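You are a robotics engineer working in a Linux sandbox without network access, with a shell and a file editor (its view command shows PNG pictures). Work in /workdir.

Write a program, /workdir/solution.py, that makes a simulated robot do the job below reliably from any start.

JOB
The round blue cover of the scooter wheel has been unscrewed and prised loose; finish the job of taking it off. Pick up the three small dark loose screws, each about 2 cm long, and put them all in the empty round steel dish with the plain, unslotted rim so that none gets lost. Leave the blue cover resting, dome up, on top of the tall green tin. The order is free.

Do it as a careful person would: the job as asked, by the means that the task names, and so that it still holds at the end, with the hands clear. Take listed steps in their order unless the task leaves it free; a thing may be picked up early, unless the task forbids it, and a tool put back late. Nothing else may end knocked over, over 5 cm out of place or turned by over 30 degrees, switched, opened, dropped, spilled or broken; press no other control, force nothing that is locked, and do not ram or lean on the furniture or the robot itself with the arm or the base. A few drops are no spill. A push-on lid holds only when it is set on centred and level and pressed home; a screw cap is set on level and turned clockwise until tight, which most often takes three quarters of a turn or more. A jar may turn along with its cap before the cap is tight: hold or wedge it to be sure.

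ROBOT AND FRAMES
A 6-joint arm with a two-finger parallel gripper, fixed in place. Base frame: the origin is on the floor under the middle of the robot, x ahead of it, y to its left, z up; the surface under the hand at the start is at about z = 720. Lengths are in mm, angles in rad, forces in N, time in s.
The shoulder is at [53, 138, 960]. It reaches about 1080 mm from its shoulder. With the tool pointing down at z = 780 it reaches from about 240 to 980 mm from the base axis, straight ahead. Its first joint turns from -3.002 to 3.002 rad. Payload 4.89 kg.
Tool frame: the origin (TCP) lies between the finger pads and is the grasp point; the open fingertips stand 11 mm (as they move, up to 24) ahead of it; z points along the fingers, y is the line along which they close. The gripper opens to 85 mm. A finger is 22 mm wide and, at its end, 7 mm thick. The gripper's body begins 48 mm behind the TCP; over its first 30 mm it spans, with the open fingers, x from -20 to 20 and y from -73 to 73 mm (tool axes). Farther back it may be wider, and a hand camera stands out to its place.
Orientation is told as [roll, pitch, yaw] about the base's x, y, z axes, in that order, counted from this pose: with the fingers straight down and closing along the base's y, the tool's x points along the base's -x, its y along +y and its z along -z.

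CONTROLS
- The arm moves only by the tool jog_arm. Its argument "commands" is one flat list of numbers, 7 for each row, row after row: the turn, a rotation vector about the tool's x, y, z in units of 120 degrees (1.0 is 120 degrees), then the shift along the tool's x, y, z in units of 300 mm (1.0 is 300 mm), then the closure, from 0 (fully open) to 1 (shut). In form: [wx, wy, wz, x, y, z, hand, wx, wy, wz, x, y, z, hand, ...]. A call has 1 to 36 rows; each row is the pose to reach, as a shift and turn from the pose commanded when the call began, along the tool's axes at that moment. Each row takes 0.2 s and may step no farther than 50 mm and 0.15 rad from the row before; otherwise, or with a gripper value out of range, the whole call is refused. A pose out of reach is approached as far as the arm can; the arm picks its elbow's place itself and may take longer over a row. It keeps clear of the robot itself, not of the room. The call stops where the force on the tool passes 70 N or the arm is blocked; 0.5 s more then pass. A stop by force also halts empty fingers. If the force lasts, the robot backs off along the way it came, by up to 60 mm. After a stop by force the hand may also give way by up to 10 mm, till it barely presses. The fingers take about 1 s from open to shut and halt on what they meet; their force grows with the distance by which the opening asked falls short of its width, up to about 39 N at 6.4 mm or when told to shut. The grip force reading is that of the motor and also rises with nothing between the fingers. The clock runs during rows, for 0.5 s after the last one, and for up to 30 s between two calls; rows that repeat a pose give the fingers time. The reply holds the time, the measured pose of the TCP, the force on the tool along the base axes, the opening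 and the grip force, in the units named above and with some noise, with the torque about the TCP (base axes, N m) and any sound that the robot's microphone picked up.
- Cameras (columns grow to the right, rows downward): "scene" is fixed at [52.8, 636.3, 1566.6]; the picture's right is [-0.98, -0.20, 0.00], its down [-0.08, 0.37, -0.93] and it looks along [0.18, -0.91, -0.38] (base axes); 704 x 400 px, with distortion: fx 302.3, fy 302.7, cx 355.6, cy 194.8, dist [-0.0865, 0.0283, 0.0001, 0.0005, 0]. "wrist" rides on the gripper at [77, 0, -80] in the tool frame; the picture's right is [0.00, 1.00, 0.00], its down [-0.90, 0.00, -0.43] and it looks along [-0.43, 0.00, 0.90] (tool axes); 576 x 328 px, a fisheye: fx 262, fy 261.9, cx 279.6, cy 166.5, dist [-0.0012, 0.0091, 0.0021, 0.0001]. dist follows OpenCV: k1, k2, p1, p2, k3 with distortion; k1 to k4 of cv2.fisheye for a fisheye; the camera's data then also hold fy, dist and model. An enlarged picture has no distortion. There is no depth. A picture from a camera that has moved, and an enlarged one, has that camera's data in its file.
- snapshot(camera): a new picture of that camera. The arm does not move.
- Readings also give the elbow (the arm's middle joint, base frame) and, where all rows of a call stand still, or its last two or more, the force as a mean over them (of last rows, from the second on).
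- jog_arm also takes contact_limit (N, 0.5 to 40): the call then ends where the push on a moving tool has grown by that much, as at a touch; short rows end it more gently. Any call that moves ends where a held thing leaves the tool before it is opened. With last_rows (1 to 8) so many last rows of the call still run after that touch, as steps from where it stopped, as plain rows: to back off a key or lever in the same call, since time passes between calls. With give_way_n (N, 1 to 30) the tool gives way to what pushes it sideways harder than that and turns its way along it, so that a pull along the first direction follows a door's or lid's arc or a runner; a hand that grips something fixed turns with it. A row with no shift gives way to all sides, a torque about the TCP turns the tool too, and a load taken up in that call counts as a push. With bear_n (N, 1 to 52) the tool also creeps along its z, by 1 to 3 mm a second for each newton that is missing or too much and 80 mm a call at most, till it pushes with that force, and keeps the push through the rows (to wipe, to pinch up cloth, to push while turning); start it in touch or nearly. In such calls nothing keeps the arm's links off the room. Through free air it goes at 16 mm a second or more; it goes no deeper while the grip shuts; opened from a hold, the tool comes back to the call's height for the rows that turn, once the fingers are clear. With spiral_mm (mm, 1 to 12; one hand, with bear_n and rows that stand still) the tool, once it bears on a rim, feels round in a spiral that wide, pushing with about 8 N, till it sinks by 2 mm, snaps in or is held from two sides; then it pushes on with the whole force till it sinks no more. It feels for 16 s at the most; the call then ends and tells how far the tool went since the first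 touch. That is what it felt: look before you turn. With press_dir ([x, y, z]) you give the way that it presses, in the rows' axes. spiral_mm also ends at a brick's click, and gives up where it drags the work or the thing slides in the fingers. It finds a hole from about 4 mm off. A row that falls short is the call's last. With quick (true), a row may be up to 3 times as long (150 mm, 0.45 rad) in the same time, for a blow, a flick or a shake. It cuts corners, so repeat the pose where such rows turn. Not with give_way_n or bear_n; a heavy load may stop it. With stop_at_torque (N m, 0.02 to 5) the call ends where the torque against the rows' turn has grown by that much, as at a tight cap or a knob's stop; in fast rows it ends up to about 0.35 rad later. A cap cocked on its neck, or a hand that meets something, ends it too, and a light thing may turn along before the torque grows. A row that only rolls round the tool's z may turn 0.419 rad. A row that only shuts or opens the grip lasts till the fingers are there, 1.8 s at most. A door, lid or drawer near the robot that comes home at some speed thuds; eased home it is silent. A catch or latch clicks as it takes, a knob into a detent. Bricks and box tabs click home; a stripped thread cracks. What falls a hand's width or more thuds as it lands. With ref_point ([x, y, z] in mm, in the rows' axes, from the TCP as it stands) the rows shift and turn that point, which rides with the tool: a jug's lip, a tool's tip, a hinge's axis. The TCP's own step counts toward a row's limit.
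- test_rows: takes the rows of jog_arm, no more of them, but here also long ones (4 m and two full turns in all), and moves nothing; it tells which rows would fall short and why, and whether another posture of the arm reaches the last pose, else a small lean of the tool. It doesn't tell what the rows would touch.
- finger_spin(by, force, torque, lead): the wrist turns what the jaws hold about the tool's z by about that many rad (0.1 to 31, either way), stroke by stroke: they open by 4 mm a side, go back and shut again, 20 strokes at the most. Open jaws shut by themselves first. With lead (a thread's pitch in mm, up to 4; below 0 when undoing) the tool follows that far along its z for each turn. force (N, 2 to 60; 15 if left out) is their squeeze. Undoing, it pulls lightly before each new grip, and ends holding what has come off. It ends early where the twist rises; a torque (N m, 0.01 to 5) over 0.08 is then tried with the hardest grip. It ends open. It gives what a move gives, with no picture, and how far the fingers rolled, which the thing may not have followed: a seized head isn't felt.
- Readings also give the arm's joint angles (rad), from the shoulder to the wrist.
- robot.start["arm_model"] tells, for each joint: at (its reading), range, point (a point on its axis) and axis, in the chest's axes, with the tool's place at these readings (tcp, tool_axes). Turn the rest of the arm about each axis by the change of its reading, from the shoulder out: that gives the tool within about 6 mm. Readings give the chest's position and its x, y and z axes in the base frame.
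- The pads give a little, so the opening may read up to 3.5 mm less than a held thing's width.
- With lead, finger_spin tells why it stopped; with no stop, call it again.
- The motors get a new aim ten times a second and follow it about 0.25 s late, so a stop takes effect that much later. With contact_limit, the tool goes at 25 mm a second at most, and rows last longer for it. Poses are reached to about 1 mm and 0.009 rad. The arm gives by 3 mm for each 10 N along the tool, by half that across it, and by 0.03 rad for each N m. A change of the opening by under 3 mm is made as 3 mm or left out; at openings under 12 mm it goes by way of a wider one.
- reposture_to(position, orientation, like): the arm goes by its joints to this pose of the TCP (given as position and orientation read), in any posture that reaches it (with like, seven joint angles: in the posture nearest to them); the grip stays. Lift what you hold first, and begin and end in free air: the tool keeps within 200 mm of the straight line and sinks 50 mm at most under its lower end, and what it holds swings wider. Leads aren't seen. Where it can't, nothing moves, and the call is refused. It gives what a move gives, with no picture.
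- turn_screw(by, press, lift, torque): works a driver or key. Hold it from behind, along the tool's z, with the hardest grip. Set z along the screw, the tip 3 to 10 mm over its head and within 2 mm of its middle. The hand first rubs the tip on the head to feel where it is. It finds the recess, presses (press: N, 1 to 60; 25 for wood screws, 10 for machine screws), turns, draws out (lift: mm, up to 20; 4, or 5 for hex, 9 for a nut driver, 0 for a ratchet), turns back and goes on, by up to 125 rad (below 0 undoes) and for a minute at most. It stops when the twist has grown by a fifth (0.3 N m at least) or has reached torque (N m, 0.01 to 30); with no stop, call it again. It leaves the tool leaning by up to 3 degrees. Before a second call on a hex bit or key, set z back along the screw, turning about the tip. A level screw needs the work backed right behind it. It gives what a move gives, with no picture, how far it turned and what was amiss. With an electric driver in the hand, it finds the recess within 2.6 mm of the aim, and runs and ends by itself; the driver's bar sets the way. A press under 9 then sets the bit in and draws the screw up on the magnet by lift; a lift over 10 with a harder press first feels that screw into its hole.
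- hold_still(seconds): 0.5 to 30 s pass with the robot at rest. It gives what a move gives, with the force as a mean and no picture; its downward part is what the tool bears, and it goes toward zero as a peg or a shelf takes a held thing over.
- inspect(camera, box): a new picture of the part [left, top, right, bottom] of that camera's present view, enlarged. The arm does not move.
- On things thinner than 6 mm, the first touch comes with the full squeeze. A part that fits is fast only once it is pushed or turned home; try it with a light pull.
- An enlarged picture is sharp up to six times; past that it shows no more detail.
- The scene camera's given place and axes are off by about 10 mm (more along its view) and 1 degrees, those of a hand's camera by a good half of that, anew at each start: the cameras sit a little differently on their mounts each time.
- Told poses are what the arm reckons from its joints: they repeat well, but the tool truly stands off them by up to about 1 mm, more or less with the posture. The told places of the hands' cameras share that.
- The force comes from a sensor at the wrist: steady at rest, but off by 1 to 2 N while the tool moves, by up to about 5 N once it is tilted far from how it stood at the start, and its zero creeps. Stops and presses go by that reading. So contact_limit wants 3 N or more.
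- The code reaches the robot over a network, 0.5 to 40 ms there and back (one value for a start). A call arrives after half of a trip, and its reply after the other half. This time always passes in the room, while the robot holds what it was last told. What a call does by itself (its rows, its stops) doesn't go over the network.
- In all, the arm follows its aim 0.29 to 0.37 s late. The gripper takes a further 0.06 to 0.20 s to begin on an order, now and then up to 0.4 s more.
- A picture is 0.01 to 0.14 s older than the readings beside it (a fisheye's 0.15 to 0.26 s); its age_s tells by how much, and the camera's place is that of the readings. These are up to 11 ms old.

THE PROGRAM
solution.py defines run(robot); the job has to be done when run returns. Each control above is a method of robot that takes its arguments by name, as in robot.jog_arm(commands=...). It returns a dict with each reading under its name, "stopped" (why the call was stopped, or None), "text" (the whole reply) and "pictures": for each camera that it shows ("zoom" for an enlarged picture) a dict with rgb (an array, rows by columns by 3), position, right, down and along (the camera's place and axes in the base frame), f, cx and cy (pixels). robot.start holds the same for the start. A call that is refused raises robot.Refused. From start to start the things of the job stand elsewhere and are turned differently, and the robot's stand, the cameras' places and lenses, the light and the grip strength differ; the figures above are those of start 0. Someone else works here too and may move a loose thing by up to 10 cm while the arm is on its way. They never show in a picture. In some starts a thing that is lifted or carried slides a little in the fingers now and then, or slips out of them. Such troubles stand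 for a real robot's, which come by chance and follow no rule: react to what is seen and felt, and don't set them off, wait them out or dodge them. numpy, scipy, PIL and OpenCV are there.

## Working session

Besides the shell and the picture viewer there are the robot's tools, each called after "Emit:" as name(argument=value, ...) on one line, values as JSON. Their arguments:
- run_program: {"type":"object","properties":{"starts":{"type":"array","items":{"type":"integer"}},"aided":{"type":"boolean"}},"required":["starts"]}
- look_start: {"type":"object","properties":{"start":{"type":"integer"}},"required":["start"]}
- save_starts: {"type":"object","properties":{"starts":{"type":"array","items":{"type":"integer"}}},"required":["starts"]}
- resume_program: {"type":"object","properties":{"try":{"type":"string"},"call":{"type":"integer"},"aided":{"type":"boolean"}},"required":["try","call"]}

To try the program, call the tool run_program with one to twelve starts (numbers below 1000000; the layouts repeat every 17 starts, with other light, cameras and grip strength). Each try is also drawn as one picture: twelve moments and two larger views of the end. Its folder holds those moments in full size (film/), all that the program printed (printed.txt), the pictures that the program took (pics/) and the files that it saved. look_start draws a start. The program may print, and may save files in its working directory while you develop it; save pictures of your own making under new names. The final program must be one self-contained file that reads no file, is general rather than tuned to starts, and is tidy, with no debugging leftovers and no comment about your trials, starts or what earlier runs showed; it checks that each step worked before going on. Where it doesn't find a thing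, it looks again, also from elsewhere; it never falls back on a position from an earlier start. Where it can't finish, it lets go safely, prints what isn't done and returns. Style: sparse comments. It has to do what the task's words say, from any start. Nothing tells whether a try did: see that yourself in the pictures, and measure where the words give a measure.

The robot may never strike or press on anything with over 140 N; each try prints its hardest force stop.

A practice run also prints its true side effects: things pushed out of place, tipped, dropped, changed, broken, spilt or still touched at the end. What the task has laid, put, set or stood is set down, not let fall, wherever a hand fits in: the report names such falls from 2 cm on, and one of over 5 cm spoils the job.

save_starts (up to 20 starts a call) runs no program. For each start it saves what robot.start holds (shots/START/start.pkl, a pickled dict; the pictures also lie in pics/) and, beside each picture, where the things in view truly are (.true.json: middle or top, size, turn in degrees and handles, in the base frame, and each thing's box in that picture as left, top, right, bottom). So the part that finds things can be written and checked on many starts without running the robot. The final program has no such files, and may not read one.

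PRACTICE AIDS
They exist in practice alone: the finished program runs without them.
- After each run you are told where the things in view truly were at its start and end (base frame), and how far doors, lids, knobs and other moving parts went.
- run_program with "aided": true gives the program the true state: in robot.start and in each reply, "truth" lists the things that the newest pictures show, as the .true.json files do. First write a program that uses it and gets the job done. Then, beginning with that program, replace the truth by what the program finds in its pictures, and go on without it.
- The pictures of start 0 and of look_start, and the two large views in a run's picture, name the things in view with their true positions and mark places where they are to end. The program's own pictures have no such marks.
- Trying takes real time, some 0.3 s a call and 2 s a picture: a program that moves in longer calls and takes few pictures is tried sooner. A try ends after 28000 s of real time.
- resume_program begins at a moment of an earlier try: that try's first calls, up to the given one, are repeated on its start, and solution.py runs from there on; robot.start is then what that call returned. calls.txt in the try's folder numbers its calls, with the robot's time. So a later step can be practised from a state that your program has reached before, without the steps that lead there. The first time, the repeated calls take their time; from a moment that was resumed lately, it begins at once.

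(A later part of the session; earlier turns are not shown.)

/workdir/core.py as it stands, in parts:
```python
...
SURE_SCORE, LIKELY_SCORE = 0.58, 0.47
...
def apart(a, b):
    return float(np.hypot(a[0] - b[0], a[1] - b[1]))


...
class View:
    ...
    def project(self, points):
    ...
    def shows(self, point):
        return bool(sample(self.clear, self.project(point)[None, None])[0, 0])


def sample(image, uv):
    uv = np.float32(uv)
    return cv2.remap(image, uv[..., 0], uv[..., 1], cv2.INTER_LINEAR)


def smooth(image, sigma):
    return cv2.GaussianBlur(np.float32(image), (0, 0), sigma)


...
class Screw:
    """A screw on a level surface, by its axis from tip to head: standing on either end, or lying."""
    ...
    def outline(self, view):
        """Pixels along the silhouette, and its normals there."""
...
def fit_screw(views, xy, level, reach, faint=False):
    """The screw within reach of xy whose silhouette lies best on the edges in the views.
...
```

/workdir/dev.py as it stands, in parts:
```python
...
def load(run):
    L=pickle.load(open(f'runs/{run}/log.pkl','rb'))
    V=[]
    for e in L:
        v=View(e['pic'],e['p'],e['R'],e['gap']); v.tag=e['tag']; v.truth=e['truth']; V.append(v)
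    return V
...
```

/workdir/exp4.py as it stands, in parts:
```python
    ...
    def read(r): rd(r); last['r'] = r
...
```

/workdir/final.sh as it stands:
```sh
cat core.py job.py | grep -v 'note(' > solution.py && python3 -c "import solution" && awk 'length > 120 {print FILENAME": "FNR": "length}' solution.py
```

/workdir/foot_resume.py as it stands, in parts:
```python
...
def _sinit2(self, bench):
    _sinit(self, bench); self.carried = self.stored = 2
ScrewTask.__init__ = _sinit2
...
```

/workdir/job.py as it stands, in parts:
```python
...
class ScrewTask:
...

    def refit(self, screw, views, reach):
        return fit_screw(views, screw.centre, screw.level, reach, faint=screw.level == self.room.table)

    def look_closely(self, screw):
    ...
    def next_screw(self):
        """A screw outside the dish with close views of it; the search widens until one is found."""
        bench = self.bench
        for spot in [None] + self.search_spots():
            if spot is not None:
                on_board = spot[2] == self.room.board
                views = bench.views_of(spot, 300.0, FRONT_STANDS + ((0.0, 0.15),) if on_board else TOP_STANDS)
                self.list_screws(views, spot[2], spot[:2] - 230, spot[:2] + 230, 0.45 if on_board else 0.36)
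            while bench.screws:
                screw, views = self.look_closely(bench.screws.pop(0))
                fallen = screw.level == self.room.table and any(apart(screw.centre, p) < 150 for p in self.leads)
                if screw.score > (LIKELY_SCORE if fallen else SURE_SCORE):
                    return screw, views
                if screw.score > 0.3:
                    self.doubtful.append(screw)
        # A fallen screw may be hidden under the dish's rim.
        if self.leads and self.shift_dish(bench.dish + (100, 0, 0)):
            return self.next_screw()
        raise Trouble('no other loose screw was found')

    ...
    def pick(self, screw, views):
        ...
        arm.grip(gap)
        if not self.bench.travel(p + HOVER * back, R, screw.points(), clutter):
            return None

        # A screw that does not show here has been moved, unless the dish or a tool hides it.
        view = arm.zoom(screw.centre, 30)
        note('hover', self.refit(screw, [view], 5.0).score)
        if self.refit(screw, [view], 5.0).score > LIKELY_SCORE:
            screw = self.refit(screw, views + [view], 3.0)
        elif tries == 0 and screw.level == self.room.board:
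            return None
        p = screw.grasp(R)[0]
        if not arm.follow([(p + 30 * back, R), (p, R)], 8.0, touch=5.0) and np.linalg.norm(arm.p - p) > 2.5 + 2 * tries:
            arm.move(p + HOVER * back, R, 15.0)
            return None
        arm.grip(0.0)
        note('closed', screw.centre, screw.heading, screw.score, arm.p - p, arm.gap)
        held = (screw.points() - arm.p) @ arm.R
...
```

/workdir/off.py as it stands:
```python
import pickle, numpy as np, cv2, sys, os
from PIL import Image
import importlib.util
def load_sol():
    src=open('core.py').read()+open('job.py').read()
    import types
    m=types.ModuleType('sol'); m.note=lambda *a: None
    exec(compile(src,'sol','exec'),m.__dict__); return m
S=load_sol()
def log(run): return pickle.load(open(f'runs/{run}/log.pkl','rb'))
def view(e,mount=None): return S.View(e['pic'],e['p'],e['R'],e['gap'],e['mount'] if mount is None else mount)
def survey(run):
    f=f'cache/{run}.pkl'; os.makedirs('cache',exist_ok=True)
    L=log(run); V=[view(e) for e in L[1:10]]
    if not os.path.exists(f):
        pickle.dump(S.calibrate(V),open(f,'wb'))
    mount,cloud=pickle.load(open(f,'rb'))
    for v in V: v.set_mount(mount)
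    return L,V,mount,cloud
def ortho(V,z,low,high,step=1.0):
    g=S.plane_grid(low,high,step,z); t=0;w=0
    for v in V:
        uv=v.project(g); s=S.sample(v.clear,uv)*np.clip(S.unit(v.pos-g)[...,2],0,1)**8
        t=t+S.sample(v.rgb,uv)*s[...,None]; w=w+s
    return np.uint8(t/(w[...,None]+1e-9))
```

View /workdir/v/low.png

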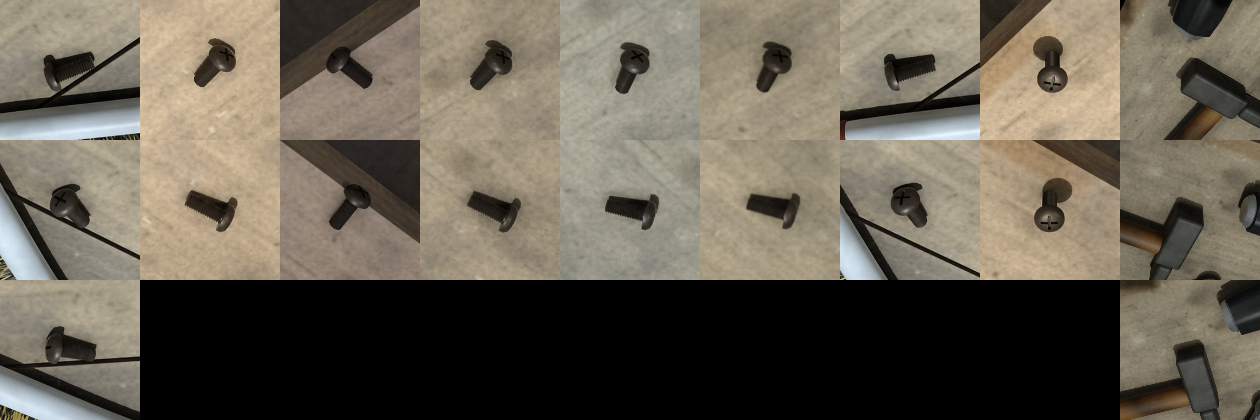

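```bash
cd /workdir && python3 - <<'EOF'
s=open('job.py').read()
s=s.replace('''    def refit(self, screw, views, reach):
        return fit_screw(views, screw.centre, screw.level, reach, faint=screw.level == self.room.table)
''','''    def is_expected(self, screw):
        """Whether a screw was missed or lost about here."""
        reach = 150 if screw.level == self.room.table else 35
        return any(apart(screw.centre, lead) < reach for lead in self.leads)

    def refit(self, screw, views, reach):
        faint = screw.level == self.room.table or self.is_expected(screw)
        return fit_screw(views, screw.centre, screw.level, reach, faint)
''')
s=s.replace('''                fallen = screw.level == self.room.table and any(apart(screw.centre, p) < 150 for p in self.leads)
                if screw.score > (LIKELY_SCORE if fallen else SURE_SCORE):
''','''                if screw.score > (LIKELY_SCORE if self.is_expected(screw) else SURE_SCORE):
''')
s=s.replace('''            screw = self.refit(screw, views + [view], 3.0)
''','''            screw = fit_screw(views + [view], screw.centre, screw.level, 3.0, faint=True)
''')
open('job.py','w').write(s)
EOF
diff job.py job_v7.py; cat core.py job.py foot.py foot_resume.py > solution.py; python3 -c "import solution"; ls runs | tail -5
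```

```text
161,165d160
<     def is_expected(self, screw):
<         """Whether a screw was missed or lost about here."""
<         reach = 150 if screw.level == self.room.table else 35
<         return any(apart(screw.centre, lead) < reach for lead in self.leads)
< 
167,168c162
<         faint = screw.level == self.room.table or self.is_expected(screw)
<         return fit_screw(views, screw.centre, screw.level, reach, faint)
---
>         return fit_screw(views, screw.centre, screw.level, reach, faint=screw.level == self.room.table)
192c186,187
<                 if screw.score > (LIKELY_SCORE if self.is_expected(screw) else SURE_SCORE):
---
>                 fallen = screw.level == self.room.table and any(apart(screw.centre, p) < 150 for p in self.leads)
>                 if screw.score > (LIKELY_SCORE if fallen else SURE_SCORE):
288c283
<             screw = fit_screw(views + [view], screw.centre, screw.level, 3.0, faint=True)
---
>             screw = self.refit(screw, views + [view], 3.0)
048_start770110
048_start770111
048_start770112
049_start770107
050_start770107
```

Emit:
resume_program(try="048_start770107", call=80, aided=true)

```text
start 770107: the program ran to its end; ended at 252 s after 56 calls; force stops 0; side effects: none; picture: runs/051_start770107/film.png
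truly, at the start (base frame, mm): cover screw middle [953.0, -94.0, 860.0], turned -115.0 degrees; steel parts dish middle [694.0, -67.0, 741.0], turned 4.0 degrees; cover screw middle [978.0, 95.0, 860.0], turned 61.0 degrees; cover screw middle [919.0, -74.0, 860.0], turned -176.0 degrees; wheel cover middle [550.0, -340.0, 824.0], turned -90.0 degrees; grease tin middle [578.0, -715.0, 809.0], turned 92.0 degrees; spark plug middle [841.0, 251.0, 926.0], turned -90.0 degrees
truly, at the end (base frame, mm): cover screw middle [682.0, -93.0, 739.0], turned -174.0 degrees; steel parts dish middle [694.0, -67.0, 741.0], turned 4.0 degrees; cover screw middle [723.0, -68.0, 744.0], turned 46.0 degrees; cover screw middle [682.0, -39.0, 744.0], turned -176.0 degrees; wheel cover middle [550.0, -340.0, 824.0], turned -90.0 degrees; grease tin middle [578.0, -715.0, 809.0], turned 92.0 degrees; spark plug middle [841.0, 251.0, 926.0], turned -90.0 degrees; screwdriver middle [924.0, -235.0, 865.0], turned 6.0 degrees; scooter wheel middle [670.0, -400.0, 767.0], turned -90.0 degrees
truly, parts that move: wheel axle turns from 0 (shut) to 360 (open) degrees: 0 at the start, 0 to 0 on the way, 0 at the end
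Not done: the cover is not resting on the green tin.
```

```bash
cd /workdir && cut -c1-210 runs/051_start770107/notes.txt; echo; cut -c1-210 runs/050_start770107/notes.txt | head -20
```

```text
 174.5 #9 room [-6.1 -1.0 12.9 -0.0 -0.0 0.0] 720.71 850.66 [670.8 -400.1 720.7] 481.47 1622
 174.5 #9 dish [694.0 -68.0] 0.94
 174.5 #9 blue [550.3 -341.1 814.9 -2.3 1.7] (782, 7, 9)
 174.5 #9 green [577.7 -716.4] (264, 3, 9)
 174.5 #9 screws 850.66 (([1038.4 -61.1], 0.65))
 207.1 #11 confirm [1038.4 -61.1 855.3] 0.65 [1038.7 -60.3 855.3] L 0.71
 207.1 #11 grasp [1034.7 -58.0 877.5] [0.453 -0.261 -0.853] [0.500 0.866 0.000] (36.60, 3.67) inf 7.57
 215.5 #12 hover 0.69
 220.7 #12 closed [1038.7 -60.3 855.3] -2.09 0.76 [-0.436 0.186 -0.190] 20.50
 222.5 #12 release [676.8 -48.4 761.6] [0.000 0.000 -1.000] 15.26
 228.7 #13 dish [692.0 -68.0] 0.50
 231.2 #13 short [676.8 -48.4 761.6] [677.3 -48.8 778.2] stopped in row 3: the force on the tool changed by as much as was asked; th [0.200 -0.500 1.400]
 231.2 #13 set down False [0.5 -0.4 16.6] 20.50
 234.8 #14 dish [692.0 -68.0] 0.84
 236.2 #15 screws 734.71 (([723.0 -69.5], 0.82), ([682.5 -40.1], 0.78))
 236.2 #15 release [689.8 -94.6 761.6] [0.000 0.000 -1.000] 14.08
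 240.8 #16 dish [692.0 -68.0] 0.59
 244.0 #16 set down True [-0.169 0.108 0.597] 19.80
 250.9 #17 dish [692.0 -68.0] 0.83
 252.3 #18 screws 734.71 (([723.0 -69.6], 0.81), ([682.5 -40.3], 0.77), ([682.2 -94.1], 0.59))
 252.3 #18 stored 3 3
 252.3 #18 cpu 33.86

 174.4 #9 room [-5.4 -0.7 14.0 -0.0 -0.0 0.0] 718.88 849.00 [668.8 -400.5 718.9] 482.18 1551
 174.4 #9 dish [694.0 -68.0] 0.93
 174.4 #9 blue [549.6 -341.0 813.8 -2.1 1.8] (775, 7, 9)
 174.4 #9 green [576.9 -716.5] (242, 3, 9)
 174.4 #9 screws 849.00 (([1038.8 -61.2], 0.64))
 201.8 #11 confirm [1038.8 -61.2 853.6] 0.64 [1038.7 -60.4 853.6] L 0.65
 201.8 #11 grasp [1034.7 -58.0 875.8] [0.453 -0.261 -0.853] [0.500 0.866 0.000] (36.60, 3.67) inf 7.00
 210.1 #12 hover 0.69
 215.0 #12 closed [1036.6 -59.2 853.6] -2.36 0.61 [0.418 -0.880 0.976] 20.50
 216.8 #12 release [677.7 -49.2 761.7] [0.000 0.000 -1.000] 17.11
 223.1 #13 dish [692.0 -68.0] 0.51
 225.5 #13 short [677.7 -49.2 761.7] [677.7 -49.5 778.3] stopped in row 3: the force on the tool changed by as much as was asked; th [0.300 -0.400 0.700]
 225.5 #13 set down False [0.0 -0.3 16.6] 19.80
 229.2 #14 dish [692.0 -68.0] 0.83
 230.6 #15 screws 732.88 (([722.8 -69.5], 0.81), ([682.1 -40.0], 0.77))
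 230.6 #15 release [675.7 -84.5 761.7] [0.000 0.000 -1.000] 14.34
 235.4 #16 dish [692.0 -68.0] 0.55
 238.6 #16 set down True [-0.265 -0.214 0.622] 19.80
 245.3 #17 dish [692.0 -68.0] 0.83
 246.7 #18 screws 732.88 (([722.8 -69.5], 0.81), ([682.1 -40.0], 0.77), ([669.0 -84.8], 0.61))
```

Emit:
resume_program(try="048_start770107", call=93, aided=true)

```text
start 770107: the program ran to its end; ended at 320 s after 65 calls; force stops 0; side effects: none; picture: runs/052_start770107/film.png
truly, at the start (base frame, mm): cover screw middle [953.0, -94.0, 860.0], turned -115.0 degrees; steel parts dish middle [694.0, -67.0, 741.0], turned 4.0 degrees; cover screw middle [978.0, 95.0, 860.0], turned 61.0 degrees; cover screw middle [919.0, -74.0, 860.0], turned -176.0 degrees; wheel cover middle [550.0, -340.0, 824.0], turned -90.0 degrees; grease tin middle [578.0, -715.0, 809.0], turned 92.0 degrees; spark plug middle [841.0, 251.0, 926.0], turned -90.0 degrees
truly, at the end (base frame, mm): steel parts dish middle [694.0, -67.0, 741.0], turned 4.0 degrees; cover screw middle [723.0, -68.0, 744.0], turned 46.0 degrees; cover screw middle [682.0, -39.0, 744.0], turned -176.0 degrees; wheel cover middle [550.0, -340.0, 824.0], turned -90.0 degrees; grease tin middle [578.0, -715.0, 809.0], turned 92.0 degrees; screwdriver middle [924.0, -235.0, 865.0], turned 6.0 degrees; scooter wheel middle [670.0, -400.0, 767.0], turned -90.0 degrees; wire brush middle [1069.0, -91.0, 858.0], turned -118.0 degrees; hammer middle [986.0, -477.0, 861.0], turned -93.0 degrees; spark plug middle [841.0, 251.0, 926.0], turned -90.0 degrees
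truly, parts that move: wheel axle turns from 0 (shut) to 360 (open) degrees: 0 at the start, 0 to 0 on the way, 0 at the end
Gave up a step: no other loose screw was found.
Not done: only 2 of 3 screws are in the dish.
Not done: the cover is not resting on the green tin.
```

```bash
cd /workdir && cut -c1-210 runs/052_start770107/notes.txt | head -20; cat > t45.py <<'EOF'
from off import *
from multiprocessing import Pool
D=pickle.load(open('cache/close.pkl','rb')); R=pickle.load(open('cache/close_fit.pkl','rb'))
def f(i):
    e=D[i]; V=[view(v) for v in e['views']]; c,a,s=R[i][1]
    sc=S.Screw(c,e['level'],a); out=[]
    for v in V:
        if not v.shows(c): continue
        uv=v.project(c); mm=np.linalg.norm(v.project(c+v.axes[:,0])-uv)
        P,N=sc.outline(v); lg=S.smooth(np.log(v.rgb.mean(-1)+10),max(.5,mm*.4))
        inner=np.median(S.sample(lg,(P-1.3*mm*N)[None]))
        out.append([np.mean(S.sample(lg,(P+d*mm*N)[None])-inner>0.4) for d in (1.5,3,5,7)])
    return np.mean(out,0) if out else np.zeros(4)
if __name__=='__main__':
    cv2.setNumThreads(1)
    A=np.array(Pool(2).map(f,range(len(D))))
    true=[i for i,e in enumerate(D) if e['truth'] or e['old']>0.58 or (e['gap'] or 0)>9]
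    oth=[i for i in range(len(D)) if i not in true]
    print(np.percentile(A[true],[0,5,25,50],axis=0).T.round(2)); print(np.percentile(A[oth],[50,75,95,100],axis=0).T.round(2))
    for i in sorted(true,key=lambda i:R[i][1][2])[:6]: print('T',i,round(R[i][1][2],2),A[i].round(2))
    for i in [i for i in sorted(oth,key=lambda i:-R[i][1][2]) if R[i][1][2]>0.45][::2]: print('F',i,D[i]['run'],R[i][1][0].round(),round(R[i][1][2],2),A[i].round(2))
EOF
python3 t45.py
```

```text
 181.3 #0 short [962.4 -28.6 1100.0] [961.4 -28.5 1060.9] None [-0.200 0.200 -0.500]
 205.5 #9 room [-6.5 -0.7 13.2 0.0 -0.0 0.0] 720.12 850.15 [671.8 -401.4 720.1] 483.31 1632
 205.5 #9 dish [694.0 -68.0] 0.95
 205.5 #9 blue [550.4 -341.2 814.5 -2.4 1.7] (781, 7, 9)
 205.5 #9 green [578.1 -716.5] (260, 3, 9)
 205.5 #9 screws 850.15 (([1049.0 -53.2], 0.54))
 237.6 #12 confirm [1049.0 -53.2 854.8] 0.54 [1047.1 -52.2 854.8] L 0.52
 246.2 #15 screws 850.15 ()
 260.3 #18 screws 850.15 (([1040.8 -111.5], 0.51))
 274.1 #21 confirm [1040.8 -111.5 854.8] 0.51 [1036.9 -110.2 854.8] L 0.36
 285.1 #24 screws 720.12 ()
 302.9 #27 screws 720.12 (([694.2 -200.2], 0.40))
 320.3 #30 confirm [694.2 -200.2 724.7] 0.40 [700.2 -191.9 724.7] L 0.21
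 320.3 #30 cpu 48.76
[[0.47 0.73 0.79 0.8 ]
 [0.81 0.82 0.83 0.85]
 [0.85 0.87 0.9  0.94]
 [0.86 0.94 0.96 0.98]]
[[0.52 0.6  0.76 0.81]
 [0.7  0.75 0.86 0.91]
 [0.8  0.86 0.92 0.93]
 [0.84 0.88 0.92 0.94]]
T 200 0.59 [0.47 0.82 0.92 0.86]
T 9 0.61 [0.78 0.94 0.98 0.98]
T 25 0.63 [0.92 0.98 1.   0.92]
T 2 0.65 [0.73 0.97 0.98 0.98]
T 50 0.67 [0.87 0.98 0.98 0.99]
T 4 0.69 [0.81 0.95 0.98 0.98]
F 175 040_start208 [ 906. -317.  854.] 0.59 [0.63 0.76 0.91 0.94]
F 54 024_start68 [ 906. -316.  855.] 0.58 [0.48 0.79 0.9  0.92]
F 177 040_start208 [ 906. -317.  854.] 0.57 [0.63 0.74 0.92 0.94]
F 45 023_start85 [ 906. -315.  855.] 0.57 [0.51 0.73 0.9  0.92]
F 117 036_start208 [ 906. -317.  855.] 0.56 [0.63 0.72 0.91 0.93]
F 34 023_start83 [ 906. -266.  855.] 0.55 [0.4  0.72 0.9  0.91]
F 64 024_start84 [ 905. -317.  855.] 0.53 [0.5  0.79 0.9  0.92]
F 39 023_start84 [ 904. -317.  855.] 0.53 [0.56 0.72 0.91 0.92]
F 184 040_start215 [ 905. -267.  854.] 0.51 [0.55 0.71 0.85 0.88]
F 155 037_start247 [1012.   27.  854.] 0.51 [0.63 0.72 0.73 0.71]
F 31 023_start81 [ 906. -266.  855.] 0.51 [0.46 0.73 0.9  0.92]
F 109 035_start212 [ 955. -316.  855.] 0.46 [0.4  0.62 0.8  0.89]
F 181 040_start212 [ 954. -317.  854.] 0.46 [0.43 0.59 0.81 0.89]
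F 108 035_start212 [1110.   75.  855.] 0.45 [0.5  0.7  0.72 0.77]
```

```bash
cd /workdir && python3 - <<'EOF'
s=open('job.py').read()
s=s.replace('''    def refit(self, screw, views, reach):
        faint = screw.level == self.room.table or self.is_expected(screw)
        return fit_screw(views, screw.centre, screw.level, reach, faint)
''','''    def refit(self, screw, views, reach):
        """The screw in close views, judged more strictly among the dark tools on the board."""
        seen = fit_screw(views, screw.centre, screw.level, reach, faint=True)
        if screw.level == self.room.board and not self.is_expected(screw):
            seen.score = max(seen.score - 0.04, fit_screw(views, screw.centre, screw.level, reach).score)
        return seen
''')
s=s.replace('''            screw = fit_screw(views + [view], screw.centre, screw.level, 3.0, faint=True)
''','''            screw = self.refit(screw, views + [view], 3.0)
''')
open('job.py','w').write(s)
r=open('foot_resume.py').read()
r=r.replace("self.carried = self.stored = 2","self.carried = self.stored = 2; self.leads = [np.array([1038.7, -60.3, 855.0])]")
open('foot_resume2.py','w').write(r)
EOF
cat core.py job.py foot.py foot_resume2.py > solution.py; python3 -c "import solution"
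```

```text
(no output)
```

Emit:
resume_program(try="048_start770107", call=93, aided=true)

```text
start 770107: the program ran to its end; ended at 275 s after 57 calls; force stops 0; side effects: none; picture: runs/053_start770107/film.png
truly, at the start (base frame, mm): cover screw middle [953.0, -94.0, 860.0], turned -115.0 degrees; steel parts dish middle [694.0, -67.0, 741.0], turned 4.0 degrees; cover screw middle [978.0, 95.0, 860.0], turned 61.0 degrees; cover screw middle [919.0, -74.0, 860.0], turned -176.0 degrees; wheel cover middle [550.0, -340.0, 824.0], turned -90.0 degrees; grease tin middle [578.0, -715.0, 809.0], turned 92.0 degrees; spark plug middle [841.0, 251.0, 926.0], turned -90.0 degrees
truly, at the end (base frame, mm): cover screw middle [668.0, -85.0, 739.0], turned -179.0 degrees; steel parts dish middle [694.0, -67.0, 741.0], turned 4.0 degrees; cover screw middle [723.0, -68.0, 744.0], turned 46.0 degrees; cover screw middle [682.0, -39.0, 744.0], turned -176.0 degrees; wheel cover middle [550.0, -340.0, 824.0], turned -90.0 degrees; grease tin middle [578.0, -715.0, 809.0], turned 92.0 degrees; spark plug middle [841.0, 251.0, 926.0], turned -90.0 degrees; screwdriver middle [924.0, -235.0, 865.0], turned 6.0 degrees; scooter wheel middle [670.0, -400.0, 767.0], turned -90.0 degrees
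truly, parts that move: wheel axle turns from 0 (shut) to 360 (open) degrees: 0 at the start, 0 to 0 on the way, 0 at the end
Not done: the cover is not resting on the green tin.
```

```bash
cd /workdir && cut -c1-210 runs/053_start770107/notes.txt | tail -n +5
```

```text
 205.5 #9 green [577.7 -717.0] (267, 3, 9)
 205.5 #9 screws 851.39 (([1048.2 -52.6], 0.53))
 229.7 #11 confirm [1048.2 -52.6 856.0] 0.53 [1048.4 -53.1 856.0] L 0.59
 229.7 #11 grasp [1044.1 -51.5 878.2] [0.487 -0.191 -0.853] [0.365 0.931 -0.000] (36.60, 3.67) inf 1.72
 236.2 #12 hover 0.65
 241.4 #12 closed [1047.9 -53.0 856.0] -1.94 0.59 [0.099 -0.892 0.782] 19.80
 243.2 #12 release [678.1 -49.3 762.4] [0.000 0.000 -1.000] 16.67
 251.1 #13 dish [694.0 -68.0] 0.51
 253.6 #13 short [678.1 -49.3 762.4] [678.1 -49.3 778.2] stopped in row 3: the force on the tool changed by as much as was asked; th [0.000 -0.500 1.000]
 253.6 #13 set down False [0.0 -0.0 15.8] 19.80
 257.3 #14 dish [692.0 -70.0] 0.84
 258.7 #15 screws 735.21 (([723.0 -69.6], 0.82), ([682.6 -40.3], 0.78))
 258.7 #15 release [676.1 -86.6 762.4] [0.000 0.000 -1.000] 15.11
 263.6 #16 dish [692.0 -68.0] 0.55
 266.9 #16 set down True [0.731 0.276 -0.736] 19.80
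 273.4 #17 dish [692.0 -70.0] 0.82
 274.8 #18 screws 735.21 (([723.0 -69.8], 0.82), ([682.6 -40.3], 0.78), ([666.5 -86.3], 0.62))
 274.8 #18 stored 3 3
 274.8 #18 cpu 25.84
```

```bash
cd /workdir && cp job.py job_v8.py && sh final.sh && cp solution.py final_v4.py && wc -l solution.py && grep -n "note\|pickle\|open(" solution.py; diff final_v3.py final_v4.py
```

```text
1430 solution.py
1123:        """Look into the dish from above and note where it and the screws in it are."""
982a983,987
>     def is_expected(self, screw):
>         """Whether a screw was missed or lost about here."""
>         reach = 150 if screw.level == self.room.table else 35
>         return any(apart(screw.centre, lead) < reach for lead in self.leads)
> 
984c989,993
<         return fit_screw(views, screw.centre, screw.level, reach, faint=screw.level == self.room.table)
---
>         """The screw in close views, judged more strictly among the dark tools on the board."""
>         seen = fit_screw(views, screw.centre, screw.level, reach, faint=True)
>         if screw.level == self.room.board and not self.is_expected(screw):
>             seen.score = max(seen.score - 0.04, fit_screw(views, screw.centre, screw.level, reach).score)
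>         return seen
1007,1008c1016
<                 fallen = screw.level == self.room.table and any(apart(screw.centre, p) < 150 for p in self.leads)
<                 if screw.score > (LIKELY_SCORE if fallen else SURE_SCORE):
---
>                 if screw.score > (LIKELY_SCORE if self.is_expected(screw) else SURE_SCORE):
```

Emit:
run_program(starts=[880001,880002,880003,880004,880005,880006,880007,880008,880009,880010,880011,880012])

```text
start 880001: the program ran to its end; ended at 247 s after 135 calls; force stops 0; side effects: none; picture: runs/054_start880001/film.png
truly, at the start (base frame, mm): steel parts dish middle [707.0, 115.0, 741.0], turned -71.0 degrees; wheel cover middle [500.0, -240.0, 824.0], turned -90.0 degrees; grease tin middle [528.0, -648.0, 809.0], turned 0.0 degrees; spark plug middle [791.0, 351.0, 926.0], turned -90.0 degrees
truly, at the end (base frame, mm): cover screw middle [686.0, 94.0, 739.0], turned -105.0 degrees; steel parts dish middle [707.0, 115.0, 741.0], turned -71.0 degrees; cover screw middle [698.0, 144.0, 744.0], turned 46.0 degrees; cover screw middle [738.0, 114.0, 744.0], turned 148.0 degrees; wheel cover middle [527.0, -649.0, 901.0], turned -87.0 degrees; grease tin middle [528.0, -648.0, 809.0], turned 0.0 degrees; scooter wheel middle [620.0, -300.0, 767.0], turned -90.0 degrees
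Done: the screws are in the dish and the cover rests on the tin.

start 880002: the program ran to its end; ended at 220 s after 117 calls; force stops 0; side effects: none; picture: runs/054_start880002/film.png
truly, at the start (base frame, mm): cover screw middle [891.0, -41.0, 860.0], turned -37.0 degrees; steel parts dish middle [709.0, 11.0, 741.0], turned -4.0 degrees; cover screw middle [899.0, -5.0, 860.0], turned 135.0 degrees; cover screw middle [907.0, -76.0, 860.0], turned -140.0 degrees; wheel cover middle [550.0, -340.0, 824.0], turned -90.0 degrees; grease tin middle [556.0, -733.0, 809.0], turned -88.0 degrees; scooter wheel middle [670.0, -400.0, 767.0], turned -90.0 degrees
truly, at the end (base frame, mm): cover screw middle [685.0, -5.0, 744.0], turned -35.0 degrees; steel parts dish middle [709.0, 11.0, 741.0], turned -4.0 degrees; cover screw middle [699.0, 41.0, 744.0], turned 143.0 degrees; cover screw middle [738.0, 12.0, 744.0], turned -135.0 degrees; wheel cover middle [556.0, -734.0, 901.0], turned -90.0 degrees; grease tin middle [556.0, -733.0, 809.0], turned -88.0 degrees; scooter wheel middle [670.0, -400.0, 767.0], turned -90.0 degrees
Done: the screws are in the dish and the cover rests on the tin.

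start 880003: the program ran to its end; ended at 247 s after 130 calls; force stops 0; side effects: none; picture: runs/054_start880003/film.png
truly, at the start (base frame, mm): cover screw middle [844.0, 106.0, 860.0], turned -108.0 degrees; steel parts dish middle [555.0, 118.0, 741.0], turned 126.0 degrees; cover screw middle [844.0, 237.0, 860.0], turned 170.0 degrees; cover screw middle [901.0, 90.0, 860.0], turned -175.0 degrees; wheel cover middle [500.0, -240.0, 824.0], turned -90.0 degrees; grease tin middle [516.0, -649.0, 809.0], turned -91.0 degrees; spark plug middle [791.0, 351.0, 926.0], turned -90.0 degrees
truly, at the end (base frame, mm): cover screw middle [587.0, 116.0, 744.0], turned -93.0 degrees; steel parts dish middle [555.0, 118.0, 741.0], turned 127.0 degrees; cover screw middle [528.0, 149.0, 739.0], turned -152.0 degrees; cover screw middle [527.0, 100.0, 739.0], turned 93.0 degrees; wheel cover middle [516.0, -650.0, 901.0], turned -90.0 degrees; grease tin middle [516.0, -649.0, 809.0], turned -91.0 degrees; scooter wheel middle [620.0, -300.0, 767.0], turned -90.0 degrees
Done: the screws are in the dish and the cover rests on the tin.

start 880004: the program ran to its end; ended at 206 s after 111 calls; force stops 0; side effects: none; picture: runs/054_start880004/film.png
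truly, at the start (base frame, mm): cover screw middle [940.0, 137.0, 860.0], turned 62.0 degrees; steel parts dish middle [646.0, -2.0, 741.0], turned -94.0 degrees; cover screw middle [855.0, 46.0, 860.0], turned 11.0 degrees; cover screw middle [868.0, -19.0, 860.0], turned 65.0 degrees; wheel cover middle [500.0, -290.0, 824.0], turned -90.0 degrees; grease tin middle [509.0, -691.0, 809.0], turned 89.0 degrees; spark plug middle [791.0, 301.0, 926.0], turned -90.0 degrees; screwdriver middle [874.0, -185.0, 865.0], turned 6.0 degrees
truly, at the end (base frame, mm): cover screw middle [620.0, 13.0, 744.0], turned 39.0 degrees; steel parts dish middle [646.0, -2.0, 741.0], turned -94.0 degrees; cover screw middle [685.0, 29.0, 739.0], turned 47.0 degrees; cover screw middle [655.0, 28.0, 744.0], turned 70.0 degrees; wheel cover middle [509.0, -692.0, 901.0], turned -90.0 degrees; grease tin middle [509.0, -691.0, 809.0], turned 89.0 degrees; scooter wheel middle [620.0, -350.0, 767.0], turned -90.0 degrees
Done: the screws are in the dish and the cover rests on the tin.

start 880005: the program ran to its end; ended at 269 s after 143 calls; force stops 0; side effects: none; picture: runs/054_start880005/film.png
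truly, at the start (base frame, mm): steel parts dish middle [649.0, -28.0, 741.0], turned -17.0 degrees; cover screw middle [838.0, 124.0, 860.0], turned -54.0 degrees; wheel cover middle [500.0, -290.0, 824.0], turned -90.0 degrees; grease tin middle [510.0, -752.0, 809.0], turned -175.0 degrees; scooter wheel middle [620.0, -350.0, 767.0], turned -90.0 degrees; screwdriver middle [874.0, -185.0, 865.0], turned 6.0 degrees
truly, at the end (base frame, mm): cover screw middle [639.0, 1.0, 744.0], turned 136.0 degrees; steel parts dish middle [649.0, -28.0, 741.0], turned -17.0 degrees; cover screw middle [679.0, -29.0, 744.0], turned -166.0 degrees; cover screw middle [621.0, -45.0, 739.0], turned 123.0 degrees; wheel cover middle [508.0, -760.0, 902.0], turned -90.0 degrees; grease tin middle [510.0, -752.0, 809.0], turned -175.0 degrees; scooter wheel middle [620.0, -350.0, 767.0], turned -90.0 degrees
Done: the screws are in the dish and the cover rests on the tin.

start 880006: the program ran to its end; ended at 213 s after 116 calls; force stops 0; side effects: none; picture: runs/054_start880006/film.png
truly, at the start (base frame, mm): steel parts dish middle [569.0, 51.0, 741.0], turned 177.0 degrees; wheel cover middle [500.0, -290.0, 824.0], turned -90.0 degrees; grease tin middle [511.0, -729.0, 809.0], turned 96.0 degrees
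truly, at the end (base frame, mm): cover screw middle [545.0, 32.0, 744.0], turned 178.0 degrees; steel parts dish middle [569.0, 51.0, 741.0], turned 177.0 degrees; cover screw middle [600.0, 51.0, 744.0], turned 109.0 degrees; cover screw middle [561.0, 78.0, 744.0], turned -168.0 degrees; wheel cover middle [511.0, -729.0, 901.0], turned -90.0 degrees; grease tin middle [511.0, -729.0, 809.0], turned 96.0 degrees; scooter wheel middle [620.0, -350.0, 767.0], turned -90.0 degrees
Done: the screws are in the dish and the cover rests on the tin.

start 880007: the program ran to its end; ended at 223 s after 114 calls; force stops 0; side effects: none; picture: runs/054_start880007/film.png
truly, at the start (base frame, mm): cover screw middle [849.0, 143.0, 860.0], turned 157.0 degrees; steel parts dish middle [578.0, -19.0, 741.0], turned 87.0 degrees; cover screw middle [915.0, 138.0, 860.0], turned 74.0 degrees; cover screw middle [906.0, -40.0, 860.0], turned -39.0 degrees; wheel cover middle [500.0, -290.0, 824.0], turned -90.0 degrees; grease tin middle [549.0, -753.0, 809.0], turned -1.0 degrees; spark plug middle [791.0, 301.0, 926.0], turned -90.0 degrees
truly, at the end (base frame, mm): cover screw middle [554.0, -37.0, 744.0], turned 145.0 degrees; steel parts dish middle [578.0, -19.0, 741.0], turned 87.0 degrees; cover screw middle [609.0, -19.0, 744.0], turned 64.0 degrees; cover screw middle [570.0, 7.0, 744.0], turned -39.0 degrees; wheel cover middle [549.0, -753.0, 901.0], turned -90.0 degrees; grease tin middle [549.0, -753.0, 809.0], turned -1.0 degrees; scooter wheel middle [620.0, -350.0, 767.0], turned -90.0 degrees
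Done: the screws are in the dish and the cover rests on the tin.

start 880008: the program ran to its end; ended at 204 s after 109 calls; force stops 0; side effects: none; picture: runs/054_start880008/film.png
truly, at the start (base frame, mm): steel parts dish middle [741.0, -1.0, 741.0], turned 24.0 degrees; cover screw middle [881.0, -69.0, 860.0], turned -123.0 degrees; wheel cover middle [500.0, -340.0, 824.0], turned -90.0 degrees; grease tin middle [505.0, -755.0, 809.0], turned -92.0 degrees; scooter wheel middle [620.0, -400.0, 767.0], turned -90.0 degrees; screwdriver middle [874.0, -235.0, 865.0], turned 6.0 degrees
truly, at the end (base frame, mm): cover screw middle [765.0, -48.0, 739.0], turned 94.0 degrees; steel parts dish middle [741.0, -1.0, 741.0], turned 24.0 degrees; cover screw middle [730.0, 27.0, 744.0], turned -119.0 degrees; cover screw middle [770.0, -2.0, 744.0], turned -102.0 degrees; wheel cover middle [505.0, -759.0, 901.0], turned -86.0 degrees; grease tin middle [505.0, -755.0, 809.0], turned -92.0 degrees; scooter wheel middle [620.0, -400.0, 767.0], turned -90.0 degrees
Done: the screws are in the dish and the cover rests on the tin.

start 880009: the program ran to its end; ended at 210 s after 117 calls; force stops 0; side effects: none; picture: runs/054_start880009/film.png
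truly, at the start (base frame, mm): steel parts dish middle [739.0, 76.0, 741.0], turned -174.0 degrees; wheel cover middle [500.0, -290.0, 824.0], turned -90.0 degrees; grease tin middle [507.0, -672.0, 809.0], turned 179.0 degrees; spark plug middle [791.0, 301.0, 926.0], turned -90.0 degrees
truly, at the end (base frame, mm): cover screw middle [715.0, 58.0, 744.0], turned 154.0 degrees; steel parts dish middle [739.0, 76.0, 741.0], turned -174.0 degrees; cover screw middle [730.0, 103.0, 744.0], turned 117.0 degrees; cover screw middle [768.0, 76.0, 744.0], turned -14.0 degrees; wheel cover middle [507.0, -672.0, 901.0], turned -90.0 degrees; grease tin middle [507.0, -672.0, 809.0], turned 179.0 degrees; scooter wheel middle [620.0, -350.0, 767.0], turned -90.0 degrees
truly, parts that move: wheel axle turns from 0 (shut) to 360 (open) degrees: 0 at the start, 0 to 0 on the way, 0 at the end
Done: the screws are in the dish and the cover rests on the tin.

start 880010: the program ran to its end; ended at 218 s after 117 calls; force stops 0; side effects: none; picture: runs/054_start880010/film.png
truly, at the start (base frame, mm): steel parts dish middle [783.0, 1.0, 741.0], turned -69.0 degrees; wheel cover middle [550.0, -290.0, 824.0], turned -90.0 degrees; grease tin middle [568.0, -685.0, 809.0], turned -2.0 degrees; scooter wheel middle [670.0, -350.0, 767.0], turned -90.0 degrees; screwdriver middle [924.0, -185.0, 865.0], turned 6.0 degrees
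truly, at the end (base frame, mm): cover screw middle [773.0, 29.0, 744.0], turned -157.0 degrees; steel parts dish middle [783.0, 1.0, 741.0], turned -69.0 degrees; cover screw middle [755.0, -18.0, 744.0], turned -75.0 degrees; cover screw middle [812.0, 0.0, 744.0], turned -50.0 degrees; wheel cover middle [576.0, -694.0, 902.0], turned -89.0 degrees; grease tin middle [568.0, -685.0, 809.0], turned -2.0 degrees; scooter wheel middle [670.0, -350.0, 767.0], turned -90.0 degrees
Done: the screws are in the dish and the cover rests on the tin.

start 880011: the program ran to its end; ended at 216 s after 117 calls; force stops 0; side effects: none; picture: runs/054_start880011/film.png
truly, at the start (base frame, mm): cover screw middle [909.0, 101.0, 860.0], turned 148.0 degrees; steel parts dish middle [535.0, 33.0, 741.0], turned 78.0 degrees; cover screw middle [834.0, 120.0, 860.0], turned -133.0 degrees; wheel cover middle [500.0, -340.0, 824.0], turned -90.0 degrees; grease tin middle [550.0, -750.0, 809.0], turned -90.0 degrees; scooter wheel middle [620.0, -400.0, 767.0], turned -90.0 degrees; screwdriver middle [874.0, -235.0, 865.0], turned 6.0 degrees
truly, at the end (base frame, mm): cover screw middle [511.0, 15.0, 744.0], turned 144.0 degrees; steel parts dish middle [535.0, 33.0, 741.0], turned 78.0 degrees; cover screw middle [526.0, 62.0, 744.0], turned -127.0 degrees; cover screw middle [566.0, 32.0, 744.0], turned 108.0 degrees; wheel cover middle [549.0, -751.0, 901.0], turned -90.0 degrees; grease tin middle [550.0, -750.0, 809.0], turned -90.0 degrees; scooter wheel middle [620.0, -400.0, 767.0], turned -90.0 degrees
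Done: the screws are in the dish and the cover rests on the tin.

start 880012: the program ran to its end; ended at 241 s after 131 calls; force stops 0; side effects: none; picture: runs/054_start880012/film.png
truly, at the start (base frame, mm): cover screw middle [953.0, -94.0, 860.0], turned -115.0 degrees; steel parts dish middle [694.0, -67.0, 741.0], turned 4.0 degrees; cover screw middle [978.0, 95.0, 860.0], turned 61.0 degrees; cover screw middle [919.0, -74.0, 860.0], turned -176.0 degrees; wheel cover middle [550.0, -340.0, 824.0], turned -90.0 degrees; grease tin middle [578.0, -715.0, 809.0], turned 92.0 degrees
truly, at the end (base frame, mm): cover screw middle [667.0, -85.0, 739.0], turned -100.0 degrees; steel parts dish middle [694.0, -67.0, 741.0], turned 4.0 degrees; cover screw middle [722.0, -69.0, 744.0], turned 48.0 degrees; cover screw middle [682.0, -40.0, 744.0], turned -176.0 degrees; wheel cover middle [577.0, -716.0, 901.0], turned -87.0 degrees; grease tin middle [578.0, -715.0, 809.0], turned 92.0 degrees; scooter wheel middle [670.0, -400.0, 767.0], turned -90.0 degrees
truly, parts that move: wheel axle turns from 0 (shut) to 360 (open) degrees: 0 at the start, 0 to 0 on the way, 0 at the end
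Done: the screws are in the dish and the cover rests on the tin.
```

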